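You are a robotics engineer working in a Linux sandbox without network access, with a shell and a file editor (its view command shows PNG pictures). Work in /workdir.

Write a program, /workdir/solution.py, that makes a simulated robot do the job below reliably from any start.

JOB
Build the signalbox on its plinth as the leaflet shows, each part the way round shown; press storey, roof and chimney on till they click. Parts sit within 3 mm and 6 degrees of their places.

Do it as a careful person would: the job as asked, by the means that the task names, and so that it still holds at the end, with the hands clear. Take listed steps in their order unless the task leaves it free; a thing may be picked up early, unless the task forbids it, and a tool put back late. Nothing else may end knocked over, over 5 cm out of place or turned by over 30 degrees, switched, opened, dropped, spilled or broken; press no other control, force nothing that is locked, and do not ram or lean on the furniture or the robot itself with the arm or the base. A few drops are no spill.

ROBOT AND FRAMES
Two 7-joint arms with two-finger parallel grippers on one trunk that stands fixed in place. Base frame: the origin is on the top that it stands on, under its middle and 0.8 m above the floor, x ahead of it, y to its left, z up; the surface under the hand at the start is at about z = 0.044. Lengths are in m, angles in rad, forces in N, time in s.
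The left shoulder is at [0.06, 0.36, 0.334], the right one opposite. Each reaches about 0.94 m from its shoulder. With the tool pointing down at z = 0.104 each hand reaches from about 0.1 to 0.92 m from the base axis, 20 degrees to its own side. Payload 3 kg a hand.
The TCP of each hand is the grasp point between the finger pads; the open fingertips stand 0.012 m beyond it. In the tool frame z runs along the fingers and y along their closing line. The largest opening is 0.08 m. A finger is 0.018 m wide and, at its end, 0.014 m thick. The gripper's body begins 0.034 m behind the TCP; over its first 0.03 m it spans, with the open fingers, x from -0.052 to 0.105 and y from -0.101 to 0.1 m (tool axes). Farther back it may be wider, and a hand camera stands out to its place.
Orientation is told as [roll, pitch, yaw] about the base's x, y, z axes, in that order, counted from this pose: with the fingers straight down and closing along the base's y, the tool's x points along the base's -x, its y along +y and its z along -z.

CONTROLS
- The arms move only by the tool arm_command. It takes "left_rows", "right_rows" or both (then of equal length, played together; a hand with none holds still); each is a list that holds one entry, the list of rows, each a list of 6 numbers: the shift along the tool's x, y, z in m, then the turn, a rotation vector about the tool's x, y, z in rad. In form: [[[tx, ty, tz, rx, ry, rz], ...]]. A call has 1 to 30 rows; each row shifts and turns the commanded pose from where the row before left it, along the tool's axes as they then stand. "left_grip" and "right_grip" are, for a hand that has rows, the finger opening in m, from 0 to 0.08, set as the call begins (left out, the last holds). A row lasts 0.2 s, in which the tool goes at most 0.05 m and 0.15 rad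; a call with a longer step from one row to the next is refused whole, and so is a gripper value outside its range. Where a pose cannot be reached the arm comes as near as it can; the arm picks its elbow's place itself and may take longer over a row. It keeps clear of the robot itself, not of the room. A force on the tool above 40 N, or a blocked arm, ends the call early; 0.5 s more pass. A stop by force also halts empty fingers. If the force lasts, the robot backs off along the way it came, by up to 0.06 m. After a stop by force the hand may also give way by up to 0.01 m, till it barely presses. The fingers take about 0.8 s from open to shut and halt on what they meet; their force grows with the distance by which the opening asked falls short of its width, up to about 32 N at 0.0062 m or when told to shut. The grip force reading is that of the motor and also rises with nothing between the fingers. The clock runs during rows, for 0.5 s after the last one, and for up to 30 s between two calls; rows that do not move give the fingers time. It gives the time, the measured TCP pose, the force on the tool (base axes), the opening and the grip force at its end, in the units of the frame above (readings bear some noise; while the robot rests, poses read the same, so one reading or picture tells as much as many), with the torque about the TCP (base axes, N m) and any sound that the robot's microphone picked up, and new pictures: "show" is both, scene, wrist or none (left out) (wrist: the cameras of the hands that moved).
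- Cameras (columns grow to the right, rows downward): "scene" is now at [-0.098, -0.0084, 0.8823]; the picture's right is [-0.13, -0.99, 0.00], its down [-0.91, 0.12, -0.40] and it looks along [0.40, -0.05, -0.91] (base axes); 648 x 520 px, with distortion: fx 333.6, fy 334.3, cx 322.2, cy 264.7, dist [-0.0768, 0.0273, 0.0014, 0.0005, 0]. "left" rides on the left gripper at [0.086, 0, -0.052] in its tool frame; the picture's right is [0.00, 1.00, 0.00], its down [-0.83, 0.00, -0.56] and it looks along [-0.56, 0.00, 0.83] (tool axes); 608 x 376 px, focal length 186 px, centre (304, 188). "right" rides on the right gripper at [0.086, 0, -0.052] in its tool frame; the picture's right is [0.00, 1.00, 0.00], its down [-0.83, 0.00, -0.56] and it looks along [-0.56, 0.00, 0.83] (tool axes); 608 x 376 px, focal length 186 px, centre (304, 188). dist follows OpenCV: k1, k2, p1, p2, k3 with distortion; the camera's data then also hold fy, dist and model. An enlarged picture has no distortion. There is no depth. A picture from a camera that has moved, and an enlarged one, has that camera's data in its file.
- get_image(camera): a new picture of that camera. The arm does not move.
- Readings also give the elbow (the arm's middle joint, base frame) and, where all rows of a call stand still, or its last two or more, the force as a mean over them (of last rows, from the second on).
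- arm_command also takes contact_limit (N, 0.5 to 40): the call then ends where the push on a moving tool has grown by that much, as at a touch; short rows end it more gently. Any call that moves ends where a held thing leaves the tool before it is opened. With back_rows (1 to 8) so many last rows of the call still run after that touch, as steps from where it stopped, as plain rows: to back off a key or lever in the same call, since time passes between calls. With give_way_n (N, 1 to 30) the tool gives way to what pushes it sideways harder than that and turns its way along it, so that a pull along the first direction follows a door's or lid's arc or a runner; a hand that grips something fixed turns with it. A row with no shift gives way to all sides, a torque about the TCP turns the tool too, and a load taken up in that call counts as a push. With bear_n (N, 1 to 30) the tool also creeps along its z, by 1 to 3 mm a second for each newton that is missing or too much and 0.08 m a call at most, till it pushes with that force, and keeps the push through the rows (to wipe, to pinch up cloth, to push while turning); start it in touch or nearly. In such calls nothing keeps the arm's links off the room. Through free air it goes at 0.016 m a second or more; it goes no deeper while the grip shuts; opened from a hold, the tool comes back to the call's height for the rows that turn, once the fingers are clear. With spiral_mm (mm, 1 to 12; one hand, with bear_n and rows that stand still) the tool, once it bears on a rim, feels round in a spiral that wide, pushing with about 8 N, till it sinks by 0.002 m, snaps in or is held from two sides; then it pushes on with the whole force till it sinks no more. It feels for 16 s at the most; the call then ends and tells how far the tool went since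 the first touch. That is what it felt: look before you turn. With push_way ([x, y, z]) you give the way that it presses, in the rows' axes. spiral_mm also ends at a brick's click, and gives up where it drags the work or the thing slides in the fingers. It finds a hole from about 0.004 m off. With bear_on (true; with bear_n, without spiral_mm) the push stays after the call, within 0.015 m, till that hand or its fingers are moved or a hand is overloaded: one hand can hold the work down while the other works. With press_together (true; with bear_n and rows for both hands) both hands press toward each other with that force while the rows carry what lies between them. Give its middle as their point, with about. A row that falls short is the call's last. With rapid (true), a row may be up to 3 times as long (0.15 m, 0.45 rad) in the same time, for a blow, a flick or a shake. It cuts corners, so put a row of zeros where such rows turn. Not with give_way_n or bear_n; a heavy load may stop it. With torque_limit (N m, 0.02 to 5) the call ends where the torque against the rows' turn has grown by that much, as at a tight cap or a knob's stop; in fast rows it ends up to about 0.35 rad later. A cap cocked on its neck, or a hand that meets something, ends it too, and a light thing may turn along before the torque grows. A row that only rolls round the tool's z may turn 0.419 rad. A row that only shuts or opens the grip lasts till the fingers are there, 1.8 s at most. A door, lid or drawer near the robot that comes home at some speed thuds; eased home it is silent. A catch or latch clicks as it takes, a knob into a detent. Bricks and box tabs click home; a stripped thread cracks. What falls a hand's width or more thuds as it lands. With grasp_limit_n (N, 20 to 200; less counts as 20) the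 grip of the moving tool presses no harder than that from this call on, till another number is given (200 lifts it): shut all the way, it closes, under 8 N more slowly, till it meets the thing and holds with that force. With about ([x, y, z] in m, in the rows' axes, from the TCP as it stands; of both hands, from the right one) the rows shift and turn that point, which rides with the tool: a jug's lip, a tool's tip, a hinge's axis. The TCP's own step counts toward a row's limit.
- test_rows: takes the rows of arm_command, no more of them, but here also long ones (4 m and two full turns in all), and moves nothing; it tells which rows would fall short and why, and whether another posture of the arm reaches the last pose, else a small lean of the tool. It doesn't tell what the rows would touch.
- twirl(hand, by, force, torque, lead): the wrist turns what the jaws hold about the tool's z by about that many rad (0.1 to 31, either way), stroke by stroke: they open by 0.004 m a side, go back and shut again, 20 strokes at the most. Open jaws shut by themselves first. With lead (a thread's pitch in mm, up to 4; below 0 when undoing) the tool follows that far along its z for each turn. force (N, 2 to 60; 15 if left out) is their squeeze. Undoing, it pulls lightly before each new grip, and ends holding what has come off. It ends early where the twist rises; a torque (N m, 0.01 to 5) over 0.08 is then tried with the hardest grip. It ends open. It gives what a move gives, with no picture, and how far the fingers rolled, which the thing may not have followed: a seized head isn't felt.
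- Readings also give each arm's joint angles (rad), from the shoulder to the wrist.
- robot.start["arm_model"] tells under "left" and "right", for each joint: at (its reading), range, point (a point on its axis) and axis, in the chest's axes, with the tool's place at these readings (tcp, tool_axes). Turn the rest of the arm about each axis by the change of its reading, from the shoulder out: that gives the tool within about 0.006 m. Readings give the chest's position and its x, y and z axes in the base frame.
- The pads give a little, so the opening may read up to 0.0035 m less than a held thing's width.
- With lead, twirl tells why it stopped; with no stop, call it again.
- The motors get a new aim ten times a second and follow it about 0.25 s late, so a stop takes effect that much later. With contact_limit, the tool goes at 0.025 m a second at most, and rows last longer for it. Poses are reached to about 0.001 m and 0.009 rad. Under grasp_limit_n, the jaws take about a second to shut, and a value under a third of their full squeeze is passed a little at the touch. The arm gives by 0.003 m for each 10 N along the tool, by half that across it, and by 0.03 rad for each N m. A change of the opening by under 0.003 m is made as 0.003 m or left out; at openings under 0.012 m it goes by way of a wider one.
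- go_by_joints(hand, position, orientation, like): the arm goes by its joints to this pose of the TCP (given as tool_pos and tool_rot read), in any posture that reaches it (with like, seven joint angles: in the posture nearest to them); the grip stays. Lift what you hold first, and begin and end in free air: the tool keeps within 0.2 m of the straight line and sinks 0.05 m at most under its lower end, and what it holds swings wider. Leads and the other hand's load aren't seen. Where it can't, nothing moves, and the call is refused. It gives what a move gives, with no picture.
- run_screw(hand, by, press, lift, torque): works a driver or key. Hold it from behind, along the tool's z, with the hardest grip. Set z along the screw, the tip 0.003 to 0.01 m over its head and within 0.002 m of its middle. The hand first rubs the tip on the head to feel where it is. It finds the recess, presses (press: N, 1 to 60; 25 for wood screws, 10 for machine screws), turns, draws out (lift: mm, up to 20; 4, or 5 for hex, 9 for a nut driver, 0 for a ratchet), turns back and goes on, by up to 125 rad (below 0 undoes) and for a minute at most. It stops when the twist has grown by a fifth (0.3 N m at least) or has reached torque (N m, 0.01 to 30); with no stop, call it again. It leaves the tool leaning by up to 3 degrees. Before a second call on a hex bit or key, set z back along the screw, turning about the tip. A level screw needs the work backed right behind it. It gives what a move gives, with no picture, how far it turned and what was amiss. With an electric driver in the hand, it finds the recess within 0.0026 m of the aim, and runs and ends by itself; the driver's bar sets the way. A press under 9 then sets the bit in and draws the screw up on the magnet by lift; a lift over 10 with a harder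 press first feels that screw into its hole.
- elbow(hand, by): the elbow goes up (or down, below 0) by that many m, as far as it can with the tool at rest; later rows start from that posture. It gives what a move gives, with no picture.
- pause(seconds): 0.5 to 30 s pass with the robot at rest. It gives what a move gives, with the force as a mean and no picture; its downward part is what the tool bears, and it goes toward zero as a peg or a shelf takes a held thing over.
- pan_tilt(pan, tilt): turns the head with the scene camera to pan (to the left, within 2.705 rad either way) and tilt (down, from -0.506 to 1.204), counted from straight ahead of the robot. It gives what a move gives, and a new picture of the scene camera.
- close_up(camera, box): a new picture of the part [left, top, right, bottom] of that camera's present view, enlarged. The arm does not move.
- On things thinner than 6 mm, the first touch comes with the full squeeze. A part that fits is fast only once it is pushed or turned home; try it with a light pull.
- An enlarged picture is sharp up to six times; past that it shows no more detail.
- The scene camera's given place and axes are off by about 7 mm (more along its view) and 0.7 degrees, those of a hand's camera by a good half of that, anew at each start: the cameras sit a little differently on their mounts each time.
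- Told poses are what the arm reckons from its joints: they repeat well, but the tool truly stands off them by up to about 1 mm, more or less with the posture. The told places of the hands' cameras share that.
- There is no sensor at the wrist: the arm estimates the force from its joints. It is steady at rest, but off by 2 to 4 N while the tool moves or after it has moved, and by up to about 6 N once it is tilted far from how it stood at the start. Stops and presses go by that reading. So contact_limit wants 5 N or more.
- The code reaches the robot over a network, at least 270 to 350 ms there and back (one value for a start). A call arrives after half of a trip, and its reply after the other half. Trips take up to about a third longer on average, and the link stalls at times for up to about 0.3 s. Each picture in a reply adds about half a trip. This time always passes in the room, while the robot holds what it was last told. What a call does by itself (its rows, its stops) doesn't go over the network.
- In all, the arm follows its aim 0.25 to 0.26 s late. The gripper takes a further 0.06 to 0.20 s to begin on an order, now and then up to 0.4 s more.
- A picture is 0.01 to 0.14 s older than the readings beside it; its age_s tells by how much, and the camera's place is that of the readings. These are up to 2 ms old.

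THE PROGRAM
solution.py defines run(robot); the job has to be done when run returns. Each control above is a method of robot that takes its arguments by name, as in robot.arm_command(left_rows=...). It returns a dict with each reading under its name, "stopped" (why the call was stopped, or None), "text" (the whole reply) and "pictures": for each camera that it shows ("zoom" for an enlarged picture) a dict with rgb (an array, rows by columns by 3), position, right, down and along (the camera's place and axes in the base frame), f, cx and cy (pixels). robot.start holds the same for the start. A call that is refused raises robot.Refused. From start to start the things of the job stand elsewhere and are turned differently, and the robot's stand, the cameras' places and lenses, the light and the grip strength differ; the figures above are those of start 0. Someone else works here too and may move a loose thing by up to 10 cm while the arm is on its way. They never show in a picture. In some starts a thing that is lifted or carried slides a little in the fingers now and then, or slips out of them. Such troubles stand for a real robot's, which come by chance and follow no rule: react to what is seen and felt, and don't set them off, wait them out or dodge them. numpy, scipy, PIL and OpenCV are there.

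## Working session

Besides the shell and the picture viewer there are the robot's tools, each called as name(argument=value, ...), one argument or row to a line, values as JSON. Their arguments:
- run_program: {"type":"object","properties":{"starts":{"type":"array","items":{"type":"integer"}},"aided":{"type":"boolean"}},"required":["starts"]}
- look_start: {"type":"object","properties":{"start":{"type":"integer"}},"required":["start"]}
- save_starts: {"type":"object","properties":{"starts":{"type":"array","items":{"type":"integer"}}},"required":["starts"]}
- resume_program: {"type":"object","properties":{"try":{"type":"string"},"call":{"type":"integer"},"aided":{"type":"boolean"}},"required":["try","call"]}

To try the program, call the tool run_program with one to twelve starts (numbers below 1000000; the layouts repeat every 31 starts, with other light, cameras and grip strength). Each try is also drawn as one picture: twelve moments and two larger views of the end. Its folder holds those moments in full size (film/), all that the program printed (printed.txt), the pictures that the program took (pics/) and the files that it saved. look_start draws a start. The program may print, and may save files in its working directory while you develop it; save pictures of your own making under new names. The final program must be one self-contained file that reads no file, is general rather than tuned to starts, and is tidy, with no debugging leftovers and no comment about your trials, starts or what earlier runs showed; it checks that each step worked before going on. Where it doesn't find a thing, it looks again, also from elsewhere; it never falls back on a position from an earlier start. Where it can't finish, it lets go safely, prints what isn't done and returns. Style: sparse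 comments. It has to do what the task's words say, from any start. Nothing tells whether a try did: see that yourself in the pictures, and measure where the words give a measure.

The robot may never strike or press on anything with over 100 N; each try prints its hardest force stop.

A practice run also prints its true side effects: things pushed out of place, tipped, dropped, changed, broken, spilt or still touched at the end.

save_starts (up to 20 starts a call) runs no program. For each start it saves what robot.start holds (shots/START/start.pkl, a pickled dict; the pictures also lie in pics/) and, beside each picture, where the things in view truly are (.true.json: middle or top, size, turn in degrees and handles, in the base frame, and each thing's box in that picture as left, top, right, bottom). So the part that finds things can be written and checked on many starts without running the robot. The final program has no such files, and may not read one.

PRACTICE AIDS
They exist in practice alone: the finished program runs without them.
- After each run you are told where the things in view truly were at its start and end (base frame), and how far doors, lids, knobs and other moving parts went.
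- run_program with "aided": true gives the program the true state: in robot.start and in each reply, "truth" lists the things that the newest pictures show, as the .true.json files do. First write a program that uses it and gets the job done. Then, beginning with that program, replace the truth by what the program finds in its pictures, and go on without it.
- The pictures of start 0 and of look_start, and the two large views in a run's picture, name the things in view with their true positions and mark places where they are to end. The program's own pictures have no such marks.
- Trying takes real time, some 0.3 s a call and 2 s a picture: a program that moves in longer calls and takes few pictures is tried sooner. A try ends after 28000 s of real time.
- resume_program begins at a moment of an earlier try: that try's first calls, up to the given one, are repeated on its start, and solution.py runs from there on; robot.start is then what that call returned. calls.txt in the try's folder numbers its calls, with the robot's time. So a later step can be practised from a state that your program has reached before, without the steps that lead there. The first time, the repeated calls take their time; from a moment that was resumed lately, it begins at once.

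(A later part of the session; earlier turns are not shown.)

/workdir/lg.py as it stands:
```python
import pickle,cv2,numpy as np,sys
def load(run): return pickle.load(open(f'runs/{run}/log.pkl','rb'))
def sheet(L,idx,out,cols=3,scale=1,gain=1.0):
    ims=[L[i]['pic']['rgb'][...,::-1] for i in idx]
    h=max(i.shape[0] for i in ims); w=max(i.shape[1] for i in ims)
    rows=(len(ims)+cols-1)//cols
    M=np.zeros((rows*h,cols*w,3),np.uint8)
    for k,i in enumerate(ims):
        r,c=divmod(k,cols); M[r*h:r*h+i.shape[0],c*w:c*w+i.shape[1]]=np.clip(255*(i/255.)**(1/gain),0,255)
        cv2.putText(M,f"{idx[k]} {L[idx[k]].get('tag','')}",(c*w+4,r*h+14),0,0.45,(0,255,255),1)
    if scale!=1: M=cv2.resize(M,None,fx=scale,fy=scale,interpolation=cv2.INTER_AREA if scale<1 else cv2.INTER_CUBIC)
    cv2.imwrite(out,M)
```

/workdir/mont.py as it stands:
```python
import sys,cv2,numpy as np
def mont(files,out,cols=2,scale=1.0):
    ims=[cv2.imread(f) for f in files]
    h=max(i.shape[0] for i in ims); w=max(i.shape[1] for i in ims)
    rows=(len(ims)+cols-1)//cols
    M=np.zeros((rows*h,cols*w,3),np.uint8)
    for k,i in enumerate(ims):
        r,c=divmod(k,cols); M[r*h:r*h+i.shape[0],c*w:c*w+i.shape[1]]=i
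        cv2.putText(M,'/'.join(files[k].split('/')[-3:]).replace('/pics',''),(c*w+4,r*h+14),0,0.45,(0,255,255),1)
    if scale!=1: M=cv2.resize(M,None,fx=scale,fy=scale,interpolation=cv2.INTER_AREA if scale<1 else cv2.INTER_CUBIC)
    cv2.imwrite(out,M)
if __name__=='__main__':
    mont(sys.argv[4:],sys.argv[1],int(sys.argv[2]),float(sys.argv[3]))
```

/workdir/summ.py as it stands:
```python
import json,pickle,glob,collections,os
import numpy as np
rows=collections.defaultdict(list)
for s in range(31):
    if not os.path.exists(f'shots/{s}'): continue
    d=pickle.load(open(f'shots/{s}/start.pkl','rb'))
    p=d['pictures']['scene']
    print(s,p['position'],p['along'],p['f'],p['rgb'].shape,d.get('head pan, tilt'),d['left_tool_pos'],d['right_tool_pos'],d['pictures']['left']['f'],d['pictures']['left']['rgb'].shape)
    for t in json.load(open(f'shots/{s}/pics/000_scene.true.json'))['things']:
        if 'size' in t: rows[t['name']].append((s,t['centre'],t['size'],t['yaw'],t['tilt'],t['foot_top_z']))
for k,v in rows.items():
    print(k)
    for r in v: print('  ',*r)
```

run_program(
  starts=[1],
  aided=true,
)

```text
start 1: the program ran to its end; ended at 165 s after 116 calls; force stops 0; side effects: pressed on backscene with the arm or base; picture: runs/006_start1/film.png
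truly, at the start (base frame, m): long blind wall middle [0.497, 0.21, 0.044], turned -90.0 degrees; short blind wall middle [0.407, 0.21, 0.044], turned -90.0 degrees; door wall middle [0.362, 0.21, 0.044], turned -90.0 degrees; window wall middle [0.452, 0.21, 0.044], turned -90.0 degrees; plank floor middle [0.179, 0.252, 0.018], turned 53.0 degrees; lever frame middle [0.17, -0.296, 0.02], turned -78.0 degrees; black model heater middle [0.257, -0.36, 0.036], turned -90.0 degrees; green staircase middle [0.296, -0.286, 0.046], turned -17.0 degrees; glazed storey middle [0.16, 0.036, 0.028], turned -81.0 degrees; slate roof middle [0.169, -0.118, 0.021], turned -88.0 degrees; brick chimney middle [0.313, -0.474, 0.022], turned 68.0 degrees; stick push rod middle [0.655, -0.467, 0.261], turned to 0.0 degrees (shut 0.0, open 80.0); digger stick middle [0.628, -0.462, 0.229], turned to -0.0 degrees (shut 0.0, open 28.0); servo horn middle [0.626, -0.475, 0.238], turned to -0.0 degrees (shut 0.0, open 80.0); stick servo horn middle [0.661, -0.47, 0.237], turned to -0.0 degrees (shut 0.0, open 80.0); servo push rod middle [0.612, -0.472, 0.214], turned to 0.0 degrees (shut 0.0, open 80.0)
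truly, at the end (base frame, m): long blind wall middle [0.497, 0.21, 0.044], turned -90.0 degrees; short blind wall middle [0.407, 0.21, 0.044], turned -90.0 degrees; door wall middle [0.362, 0.21, 0.044], turned -90.0 degrees; window wall middle [0.452, 0.21, 0.044], turned -90.0 degrees; plank floor middle [0.179, 0.252, 0.018], turned 53.0 degrees; lever frame middle [0.17, -0.296, 0.02], turned -78.0 degrees; black model heater middle [0.257, -0.36, 0.036], turned -90.0 degrees; green staircase middle [0.296, -0.286, 0.046], turned -17.0 degrees; glazed storey middle [0.16, 0.036, 0.028], turned -81.0 degrees; slate roof middle [0.169, -0.118, 0.021], turned -88.0 degrees; brick chimney middle [0.313, -0.474, 0.022], turned 68.0 degrees; leaflet middle [0.444, -0.309, 0.147], turned -89.0 degrees; stone plinth middle [0.429, 0.018, 0.049], turned -90.0 degrees; grey pipe middle [0.564, -0.471, 0.063], turned -90.0 degrees; bucket link middle [0.594, -0.453, 0.173], turned to 0.0 degrees (shut 0.0, open 80.0); bucket rocker middle [0.603, -0.455, 0.184], turned to -0.0 degrees (shut 0.0, open 80.0)
truly, parts that move: stick push rod turns from 0 (shut) to 80 (open) degrees: 0 at the start, 0 to 0 on the way, 0 at the end; digger stick turns from 0 (shut) to 28 (open) degrees: -0 at the start, -0 to -0 on the way, -0 at the end; servo horn turns from 0 (shut) to 80 (open) degrees: -0 at the start, -0 to -0 on the way, -0 at the end; stick servo horn turns from 0 (shut) to 80 (open) degrees: -0 at the start, -0 to -0 on the way, -0 at the end; servo push rod turns from 0 (shut) to 80 (open) degrees: 0 at the start, 0 to 0 on the way, 0 at the end; bucket rocker turns from 0 (shut) to 80 (open) degrees: -0 at the start, -0 to -0 on the way, -0 at the end; bucket link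 turns from 0 (shut) to 80 (open) degrees: 0 at the start, 0 to 0 on the way, 0 at the end; yellow wagon fourth wheelset turns from 0 (shut) to 360 (open) degrees: -0 at the start, -0 to -0 on the way, -0 at the end
6] F [-0.5, -2.3, -0.5] w 0.08 t 96.7
right go err mm [ 266.5 -125.2  -55.1] [0.1822 0.1618 2.2733] F [-1.8, 0.1, 1.4] w 0.08 t 98.2
right go err mm [245.  207.5   6.3] [ 0.0804 -0.031  -2.9497] F [-1.2, -1.4, -0.7] w 0.08 t 99.6
right go err mm [  45.  -336.1   22.3] [-0.189  -0.1918  1.2098] F [-1.5, 0.5, -0.9] w 0.08 t 101.1
right go err mm [  4.8 -72.1 193.1] [0.002  0.0627 0.6312] F [-1.6, 1.5, 1.8] w 0.08 t 102.7
left go err mm [-0.8 -0.5 -0.1] [ 0.002 -0.004  0.   ] F [0.3, 0.6, 0.1] w 0.08 t 105.3
left go err mm [ 80.5  60.4 -19.9] [ 0.0654 -0.2085 -0.2452] F [0.8, -0.7, 0.3] w 0.08 t 107.1
left go err mm [-10.1  15.5 -20.9] [-0.0012  0.1337 -0.062 ] F [0.5, -1.6, 0.5] w 0.08 t 109.7
left go err mm [ 0.2  0.7 -0.3] [-0.001 -0.004 -0.   ] F [-0.1, -0.9, -0.4] w 0.08 t 112.5
left go err mm [-0.5 -0.2  0.4] [0.005  0.001  0.0049] F [0.0, 0.0, 0.2] w 0.08 t 115.4
left go err mm [  0.6 -31.   12.9] [-0.06   -0.1398 -0.6237] F [0.1, -0.2, -0.6] w 0.08 t 117.7
left go err mm [-18.3   9.9   2.8] [ 0.0215 -0.0385  0.7133] F [0.0, -0.4, 0.0] w 0.08 t 122.1
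left go err mm [-0.4  0.7 -0.5] [-0.0024 -0.001   0.0044] F [0.2, -0.9, 0.9] w 0.08 t 124.9
left go err mm [ 8.8 13.6  3.8] [ 0.28    0.0114 -0.4959] F [1.1, -0.9, 1.0] w 0.08 t 128.9
left go err mm [-71.1  14.9  -3.4] [ 0.0893  0.6844 -0.5659] F [1.0, -0.7, 1.0] w 0.08 t 130.4
left go err mm [-54.5  25.2  -6.8] [ 0.2155  0.5819 -1.3606] F [1.6, -1.5, 1.2] w 0.08 t 131.8
left go err mm [-35.7  20.1 -10.5] [ 0.333   0.3923 -2.1545] F [1.6, -1.3, 1.3] w 0.08 t 133.2
left go err mm [  5.6 -15.8  -7.2] [-0.7524  0.1693  2.4417] F [1.5, -1.4, 1.2] w 0.08 t 134.7
left go err mm [123.5  26.7 108.8] [-0.4291  0.375   1.7081] F [1.6, -1.2, 1.2] w 0.08 t 136.1
left go err mm [29.9  1.6 -2.2] [-0.0371  0.0856  0.2746] F [-0.5, 0.7, -0.2] w 0.08 t 139.7
left go err mm [ 0.3 -0.5 -0.2] [-0.0081 -0.003  -0.0035] F [-0.6, -1.4, -1.2] w 0.08 t 142.5
left go err mm [0.6 0.7 0.2] [ 0.0026 -0.004   0.002 ] F [0.3, 0.4, 0.6] w 0.08 t 145.6
left go err mm [-0.3 -0.3  0.7] [-0.003 -0.    -0.   ] F [1.1, 0.0, 1.1] w 0.08 t 150.4
STOP stopped in row 15 (left hand): the arm was blocked (forearm on something outside); the commanded pose is now the measured one
left go err mm [-27.6   3.7  -3.7] [ 0.1129  0.0125 -0.7558] F [-1.0, 0.8, 1.4] w 0.08 t 155.8
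left go err mm [ 0.1  0.  -0.1] [ 0.002 -0.    -0.005] F [0.9, -0.6, 0.2] w 0.08 t 162.3
left go err mm [-0.4  0.9  0. ] [-0.0003 -0.      0.0025] F [-0.6, 0.2, 0.1] w 0.08 t 164.4
```

```bash
cd /workdir; grep -v '^\[' runs/006_start1/printed.txt | cut -c1-75 | awk '{print NR": "$0}' | awk -F'[][]' '{split($2,a," "); m=0; for(i in a){v=a[i]<0?-a[i]:a[i]; if(v>m)m=v}; if(m>3) print}' | head -20; python3 -c "
from lg import *
L=load('006_start1')
print([(i,l['tag']) for i,l in enumerate(L)])
sheet(L,[0,1,2,3,4,5],'v/a.png',3,gain=1.2)
"
```

```text
20: right go err mm [-42.3  -0.9   5.1] [ 0.0089  0.38   -0.0017] F [-0.4, 0.0,
21: right go err mm [-53.2   3.8  21.7] [0.0206 0.3483 0.7768] F [0.3, -0.1, 0.
22: right go err mm [-33.7   6.4  19.8] [-0.1113  0.1375  1.334 ] F [-0.9, 2.3,
23: right go err mm [-56.8  -7.1  21.5] [-0.0175  0.3419 -0.8671] F [-0.9, 2.4,
24: right go err mm [-39.4  -7.5  19.9] [ 0.1176  0.1355 -1.4503] F [-1.7, 1.6,
25: right go err mm [ 68.5 104.7 -11.6] [ 0.0682  0.1548 -0.8519] F [-1.6, 1.6,
27: right go err mm [-57.1   0.6   6.4] [ 0.005   0.496  -0.0033] F [0.7, 0.8, 
28: right go err mm [-20.2  -5.7   1.5] [-0.0565  0.1745  0.6004] F [-1.5, 2.0,
32: right go err mm [-131.4  -37.8   27.9] [-0.0041  0.202  -0.0107] F [-0.4, 0
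33: right go err mm [ -32.9 -106.7    7.5] [0.1881 0.2576 1.2704] F [-1.5, -0.2
34: right go err mm [ -80.3 -153.2  -48.8] [-0.1797 -0.4364  0.7113] F [0.0, 0.
35: right go err mm [-217.3   61.8   18. ] [ 0.0016  0.1328 -0.4632] F [-1.1, -
36: right go err mm [ 145.1 -124.6   30.3] [-0.2616 -0.0608  2.2354] F [-0.8, 1
37: right go err mm [155.2  61.5   6.4] [ 0.0792 -0.0341 -2.9497] F [0.5, 0.9, 
38: right go err mm [ 302.  -125.3  182.3] [-0.6129 -0.2023  2.2176] F [-0.5, -
39: right go err mm [ 266.5 -125.2  -55.1] [0.1822 0.1618 2.2733] F [-1.8, 0.1,
40: right go err mm [245.  207.5   6.3] [ 0.0804 -0.031  -2.9497] F [-1.2, -1.4
41: right go err mm [  45.  -336.1   22.3] [-0.189  -0.1918  1.2098] F [-1.5, 0
42: right go err mm [  4.8 -72.1 193.1] [0.002  0.0627 0.6312] F [-1.6, 1.5, 1.
44: left go err mm [ 80.5  60.4 -19.9] [ 0.0654 -0.2085 -0.2452] F [0.8, -0.7, 
[(0, 'hand'), (1, 'hand'), (2, 'hand'), (3, 'hand'), (4, 'fingers'), (5, 'hand'), (6, 'plinth'), (7, 'plinth'), (8, 'plinth'), (9, 'plinth'), (10, 'plinth'), (11, 'plinth'), (12, 'stairs'), (13, 'stairs'), (14, 'stairs'), (15, 'stairs'), (16, 'stairs'), (17, 'stairs'), (18, 'chim'), (19, 'chim'), (20, 'chim'), (21, 'chim'), (22, 'chim'), (23, 'chim'), (24, 'chim'), (25, 'heater'), (26, 'heater'), (27, 'lever'), (28, 'lever'), (29, 'lever'), (30, 'lever'), (31, 'roof'), (32, 'roof'), (33, 'roof'), (34, 'roof'), (35, 'storey'), (36, 'storey'), (37, 'storey'), (38, 'storey'), (39, 'storey'), (40, 'storey'), (41, 'floor'), (42, 'floor'), (43, 'floor'), (44, 'floor'), (45, 'floor'), (46, 'floor'), (47, 'walls'), (48, 'walls'), (49, 'walls'), (50, 'walls'), (51, 'walls'), (52, 'leaflet')]
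```

View /workdir/v/a.png

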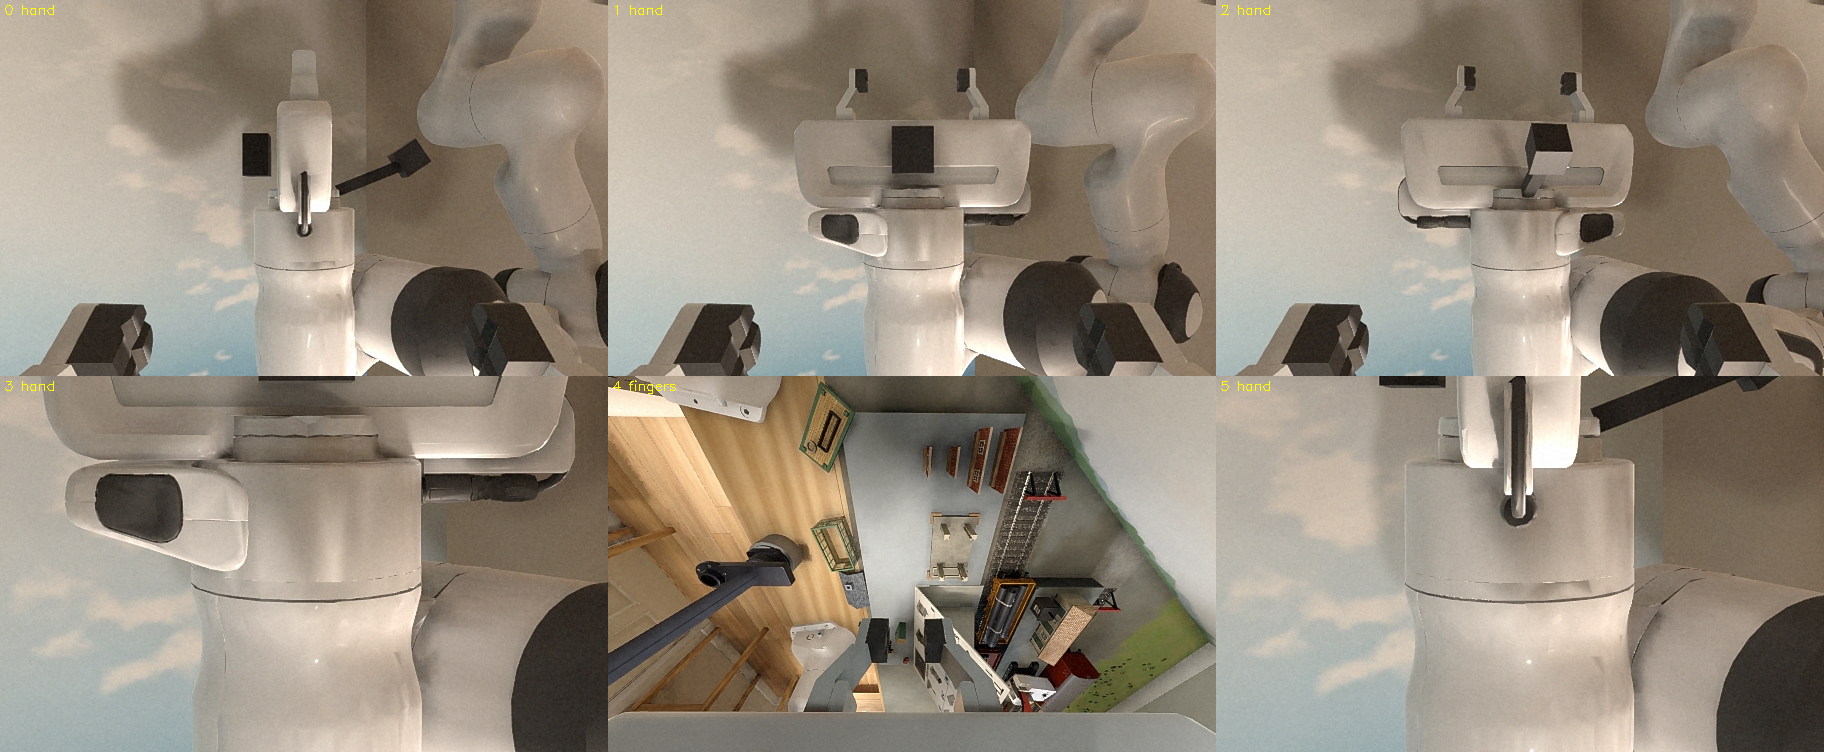

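```bash
cd /workdir; python3 -c "
from lg import *
L=load('006_start1')
sheet(L,[12,19,22,24,35,37,38,40,41,47,49,52],'v/a.png',3,gain=1.3)
"
```

```text
(no output)
```

View /workdir/v/a.png

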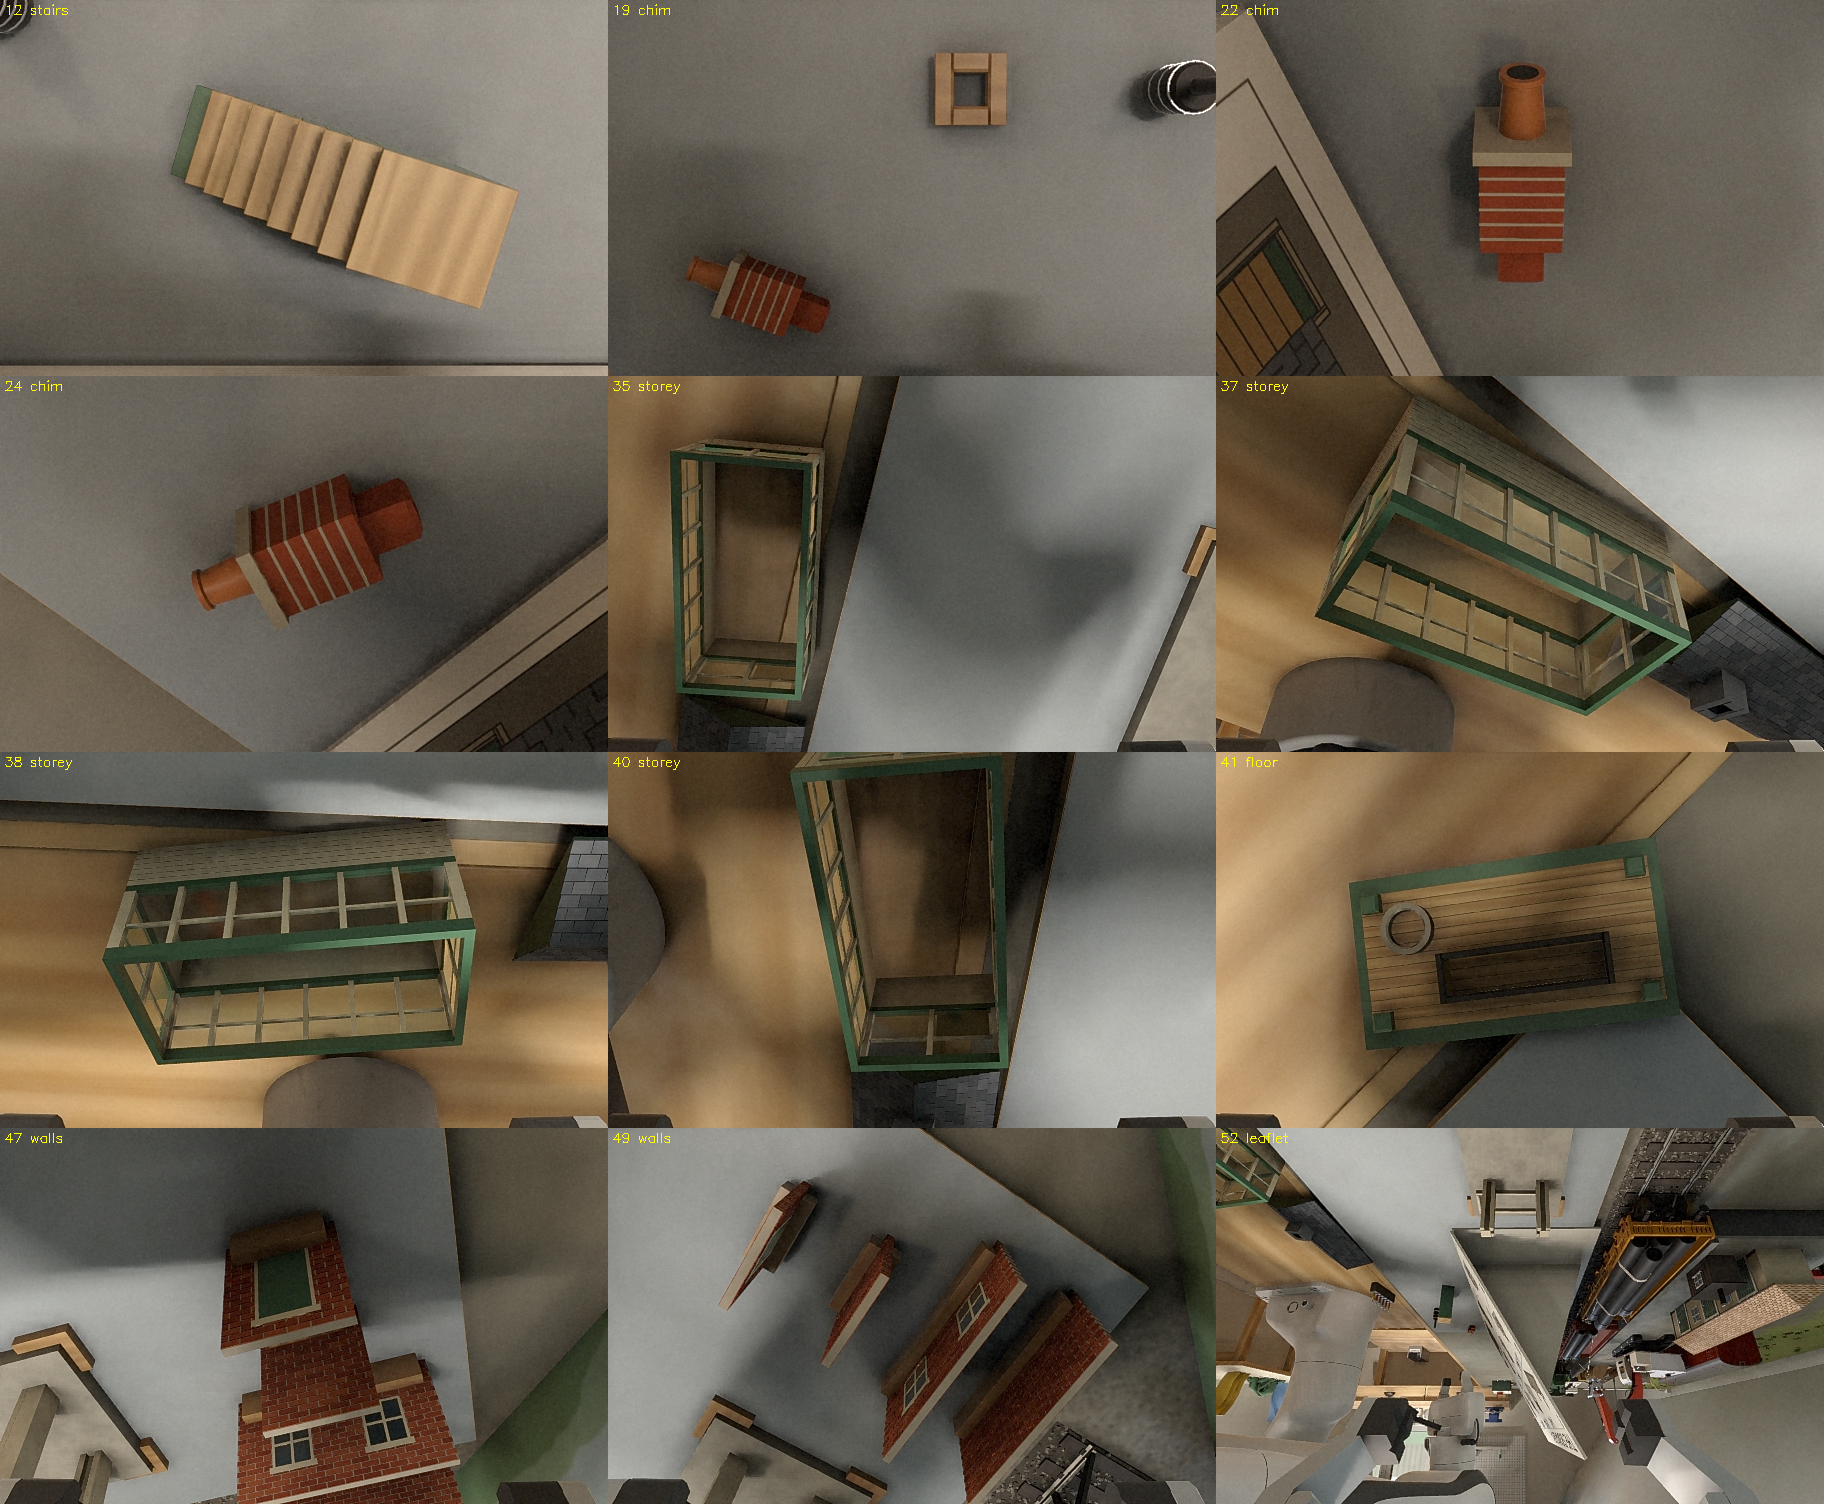

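```bash
cd /workdir; python3 mont.py v/a.png 4 0.72 $(for s in 2 5 8 9 12 13 15 20 24 25 26 30; do echo shots/$s/pics/000_scene.png; done); python3 mont.py v/b.png 5 0.6 $(for s in 2 3 4 5 6 7 8 9 10 11 12 13 14 15 16 17 18 19 20 21; do echo shots/$s/pics/000_left.png; done)
```

```text
(no output)
```

View /workdir/v/a.png

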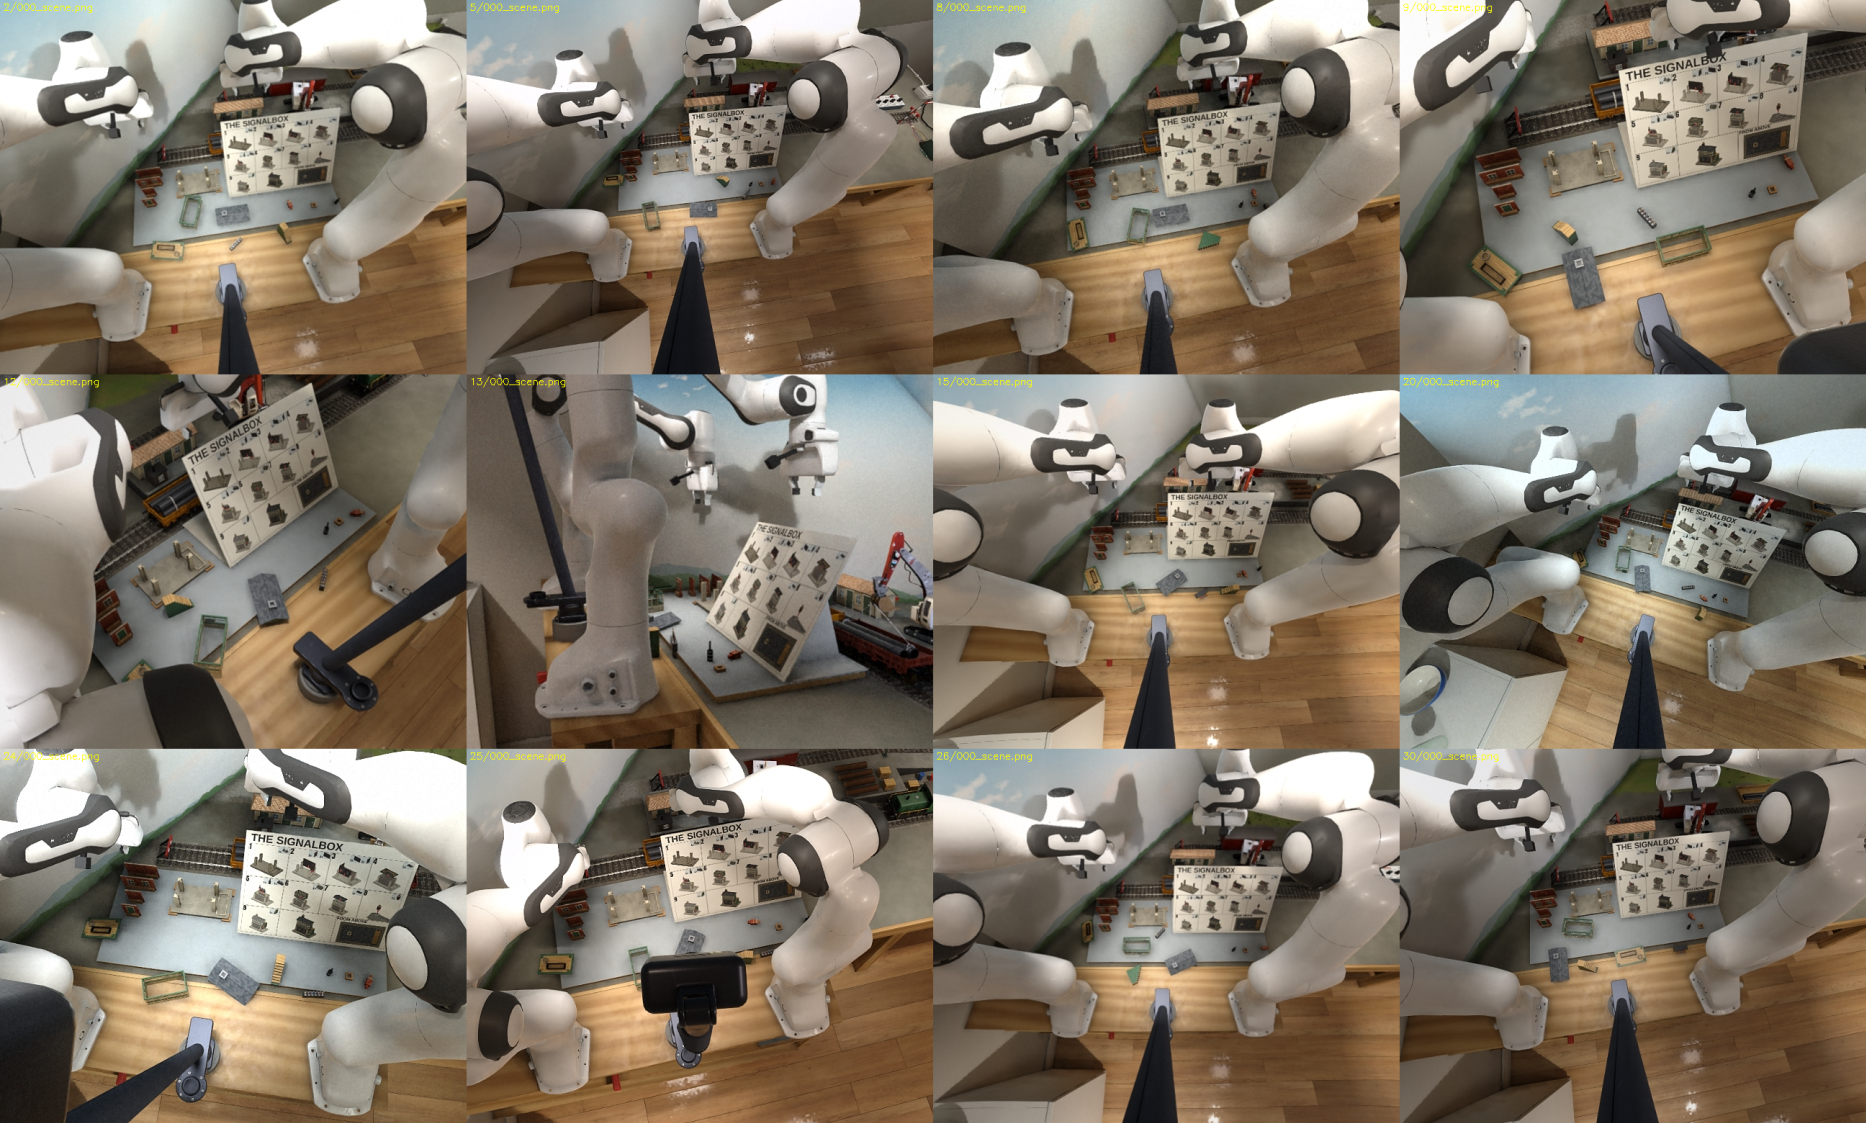

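View /workdir/v/b.png

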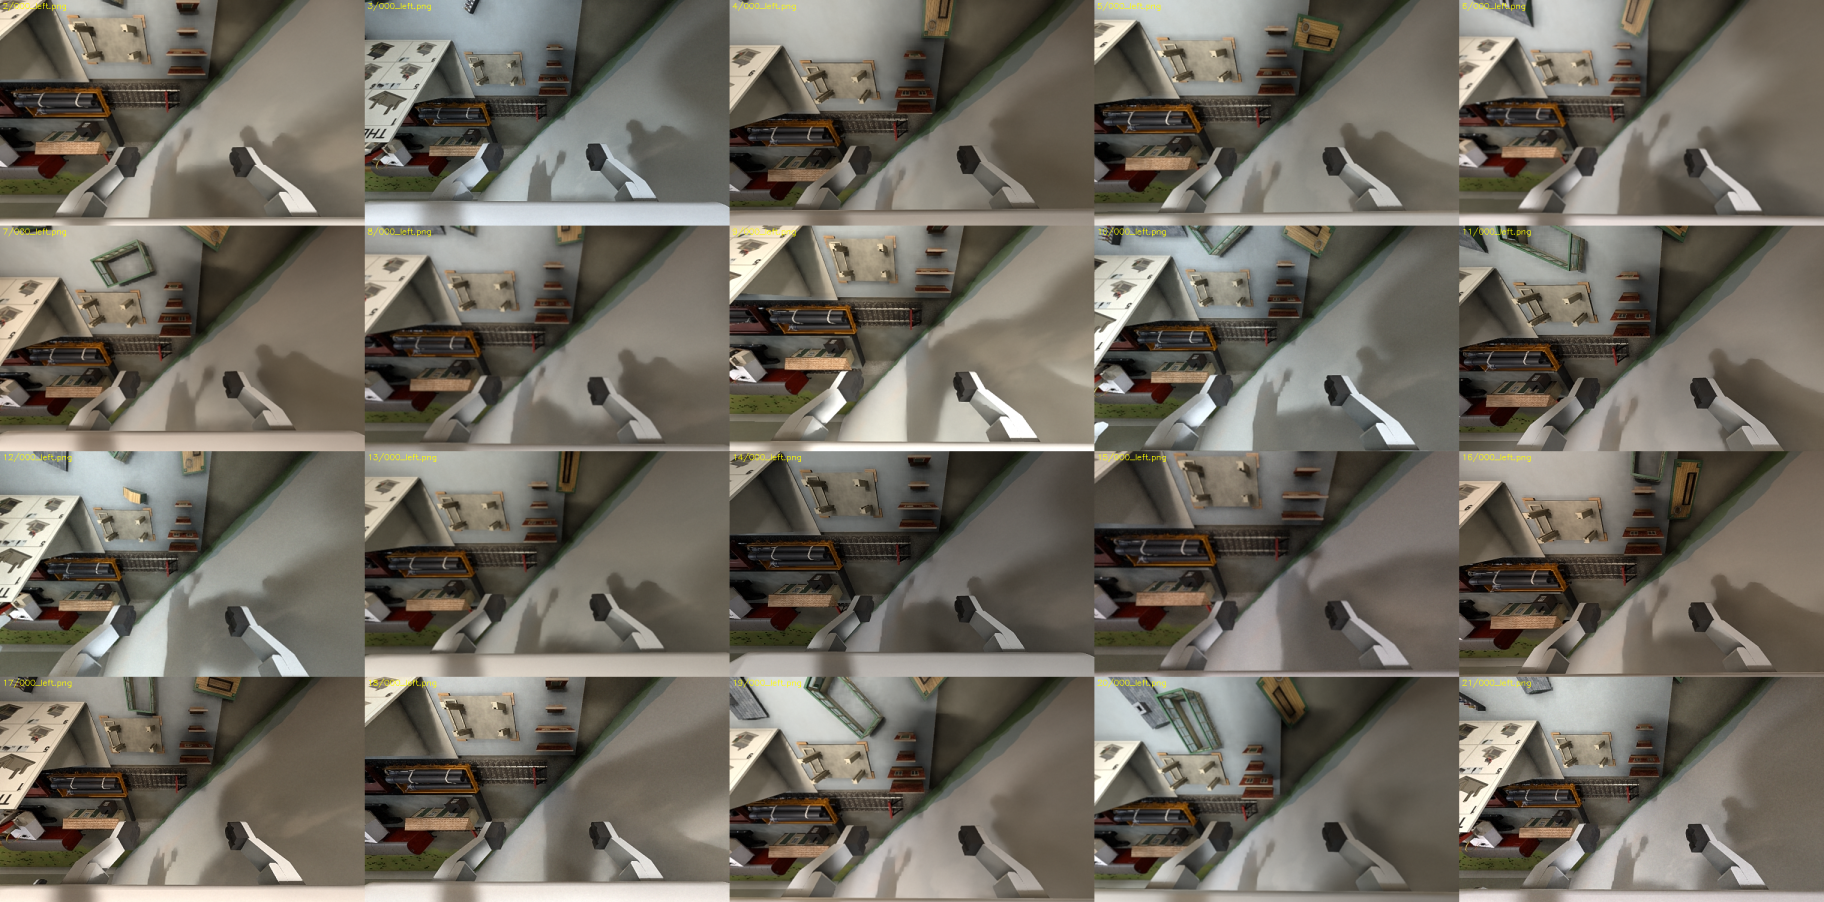

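```bash
cd /workdir; mkdir -p src
cat > src/a_geom.py <<'E'
import itertools

import cv2
import numpy as np
from scipy.spatial import ConvexHull
from scipy.spatial.transform import Rotation

MM = 1e-3
DEG = np.pi / 180
UP = np.array([0.0, 0.0, 1.0])
DOWN = np.diag([-1.0, 1.0, -1.0, 1.0])


# ---------------------------------------------------------------- poses

def unit(v):
    return v / np.maximum(np.linalg.norm(v, axis=-1, keepdims=True), 1e-12)


def pose(p=(0, 0, 0), turn=(0, 0, 0)):
    T = np.eye(4)
    T[:3, :3] = Rotation.from_rotvec(turn).as_matrix()
    T[:3, 3] = p
    return T


def shift(x=0.0, y=0.0, z=0.0):
    T = np.eye(4)
    T[:3, 3] = x, y, z
    return T


def rot_x(a):
    return pose(turn=(a, 0, 0))


def rot_y(a):
    return pose(turn=(0, a, 0))


def rot_z(a):
    return pose(turn=(0, 0, a))


def inv(T):
    return np.linalg.inv(T)


def apply(T, p):
    return np.asarray(p) @ T[:3, :3].T + T[:3, 3]


def turn_of(T):
    return Rotation.from_matrix(T[..., :3, :3]).as_rotvec()


def gap(A, B):
    return np.linalg.norm(A[:3, 3] - B[:3, 3]), np.linalg.norm(turn_of(inv(A) @ B))


def nudge(T, step):
    """Shift T by step[:3] and turn it about its own origin by step[3:], in outer axes."""
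    out = pose(turn=step[3:]) @ T
    out[:3, 3] = T[:3, 3] + step[:3]
    return out


def blend(A, B, s):
    return nudge(A, s * np.r_[B[:3, 3] - A[:3, 3], turn_of(B @ inv(A))])


# ---------------------------------------------------------------- shapes

def block(xs, ys, zs, colour):
    return np.array(list(itertools.product(xs, ys, zs)), float), colour


def rod(x, y, radii, zs, colour, sides=16):
    a = (np.arange(sides) + 0.5) * 2 * np.pi / sides
    rings = [np.c_[x + r * np.cos(a), y + r * np.sin(a), np.full(sides, z)]
             for r, z in zip(np.broadcast_to(radii, 2), zs)]
    return np.vstack(rings), colour


def rim(xs, ys, zs, width, colour):
    (x0, x1), (y0, y1) = xs, ys
    return [block(xs, (y0, y0 + width), zs, colour), block(xs, (y1 - width, y1), zs, colour),
            block((x0, x0 + width), (y0 + width, y1 - width), zs, colour),
            block((x1 - width, x1), (y0 + width, y1 - width), zs, colour)]


def mirrored(pieces, sx=(1, -1), sy=(1, -1)):
    return [(v * (a, b, 1), colour) for a in sx for b in sy for v, colour in pieces]


class Shape:
    """A union of coloured convex pieces (given in mm), with sample points along its edges."""

    def __init__(self, pieces, spacing=3.0):
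        planes, edges = [], []
        for corners, _ in pieces:
            faces = ConvexHull(corners).equations
            faces = faces[[i for i, f in enumerate(faces)
                           if not (np.abs(faces[:i] - f).max(1) < 1e-6).any()]]
            planes.append(faces * (1, 1, 1, MM))
            on = np.abs(corners @ faces[:, :3].T + faces[:, 3]) < 1e-6
            for i, j in itertools.combinations(range(len(corners)), 2):
                both = faces[on[i] & on[j], :3]
                if len(both) == 2:
                    run = corners[j] - corners[i]
                    n = max(1, round(np.linalg.norm(run) / spacing))
                    edges += [np.r_[(corners[i] + run * (k + 0.5) / n) * MM, unit(run), both.ravel()]
                              for k in range(n)]
        self.planes = np.vstack(planes)
        self.first = np.cumsum([0] + [len(p) for p in planes[:-1]])
        self.colours = np.array([colour for _, colour in pieces])
        self.corners = np.vstack([v for v, _ in pieces]) * MM
        self.corners = self.corners[ConvexHull(self.corners).vertices]
        self.centre = (self.corners.min(0) + self.corners.max(0)) / 2
        self.radius = np.linalg.norm(self.corners - self.centre, axis=1).max()
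        edges = np.array(edges)
        edges = edges[self._are_real(edges)]
        self.points, self.runs, self.normal_a, self.normal_b = np.split(edges, 4, axis=1)
        self.smooth = (self.normal_a * self.normal_b).sum(1) > 0.85

    def piece_at(self, p):
        inside = np.maximum.reduceat(p @ self.planes[:, :3].T + self.planes[:, 3], self.first, axis=1) < 0
        return np.where(inside.any(1), len(self.first) - 1 - inside[:, ::-1].argmax(1), -1)

    def _are_real(self, edges):
        """Drop edges that are buried, or are seams in a flat face of one colour."""
        u = edges[:, 6:9]
        v = np.cross(edges[:, 3:6], u)
        ring = np.array([self.piece_at(edges[:, :3] + 0.1 * MM * (np.cos(a) * u + np.sin(a) * v))
                         for a in (np.arange(24) + 0.5) * np.pi / 12])
        filled = (ring >= 0).sum(0)
        colour = self.colours[ring]
        mixed = np.where(ring >= 0, colour, 99).min(0) != np.where(ring >= 0, colour, -1).max(0)
        smooth = (edges[:, 6:9] * edges[:, 9:]).sum(1) > 0.85
        return (filled > 0) & (filled < 24) & ((filled != 12) | mixed | smooth)

    def cast(self, eye, targets):
        """First hit of each ray, as a fraction of the way to its target (inf: none), and its colour."""
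        start = (eye @ self.planes[:, :3].T + self.planes[:, 3]).astype(np.float32)
        rate = ((targets - eye) @ self.planes[:, :3].T).astype(np.float32)
        rate[rate == 0] = 1e-12
        t = -start / rate
        enter = np.maximum.reduceat(np.where(rate < 0, t, -np.inf), self.first, axis=1)
        leave = np.minimum.reduceat(np.where(rate > 0, t, np.inf), self.first, axis=1)
        enter = np.where((enter < leave) & (enter > 0), enter, np.inf)[:, ::-1]
        nearest = enter.min(1)
        return nearest, np.where(np.isfinite(nearest), self.colours[::-1][enter.argmin(1)], -1)
E
python3 - <<'E'
from lg import *
import numpy as np
np.set_printoptions(precision=5,suppress=True)
L=load('005_start1')+load('006_start1')
X=[]
for l in L:
    if l['cam']=='scene': continue
    p=l['pic'];T=l['TL'] if l['cam']=='left' else l['TR']
    C=np.eye(4);C[:3,:3]=np.c_[p['right'],p['down'],p['along']];C[:3,3]=p['position']
    X.append(np.linalg.inv(T)@C)
print(np.mean(X,0),np.std(X,0))
for l in L[3:8]: print({k:v for k,v in l['pic'].items() if k in('f','cx','cy','age_s')})
E
```

```text
[[ 0.00043 -0.82687 -0.5624   0.08616]
 [ 1.       0.0007  -0.00025 -0.00009]
 [ 0.0006  -0.56238  0.82687 -0.05205]
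 [ 0.       0.       0.       1.     ]] [[0.00166 0.00085 0.00125 0.0004 ]
 [0.00003 0.00146 0.00147 0.00042]
 [0.00124 0.00125 0.00085 0.00037]
 [0.      0.      0.      0.     ]]
{'f': 186.2, 'cx': 304.0, 'cy': 188.0, 'age_s': 0.05}
{'f': 557.7, 'cx': 305.5, 'cy': 189.5, 'age_s': 0.048}
{'f': 1108.3, 'cx': 533.5, 'cy': 381.0, 'age_s': 0.055}
{'f': 186.2, 'cx': 304.0, 'cy': 188.0, 'age_s': 0.046}
{'f': 557.7, 'cx': 305.5, 'cy': 189.5, 'age_s': 0.054}
```

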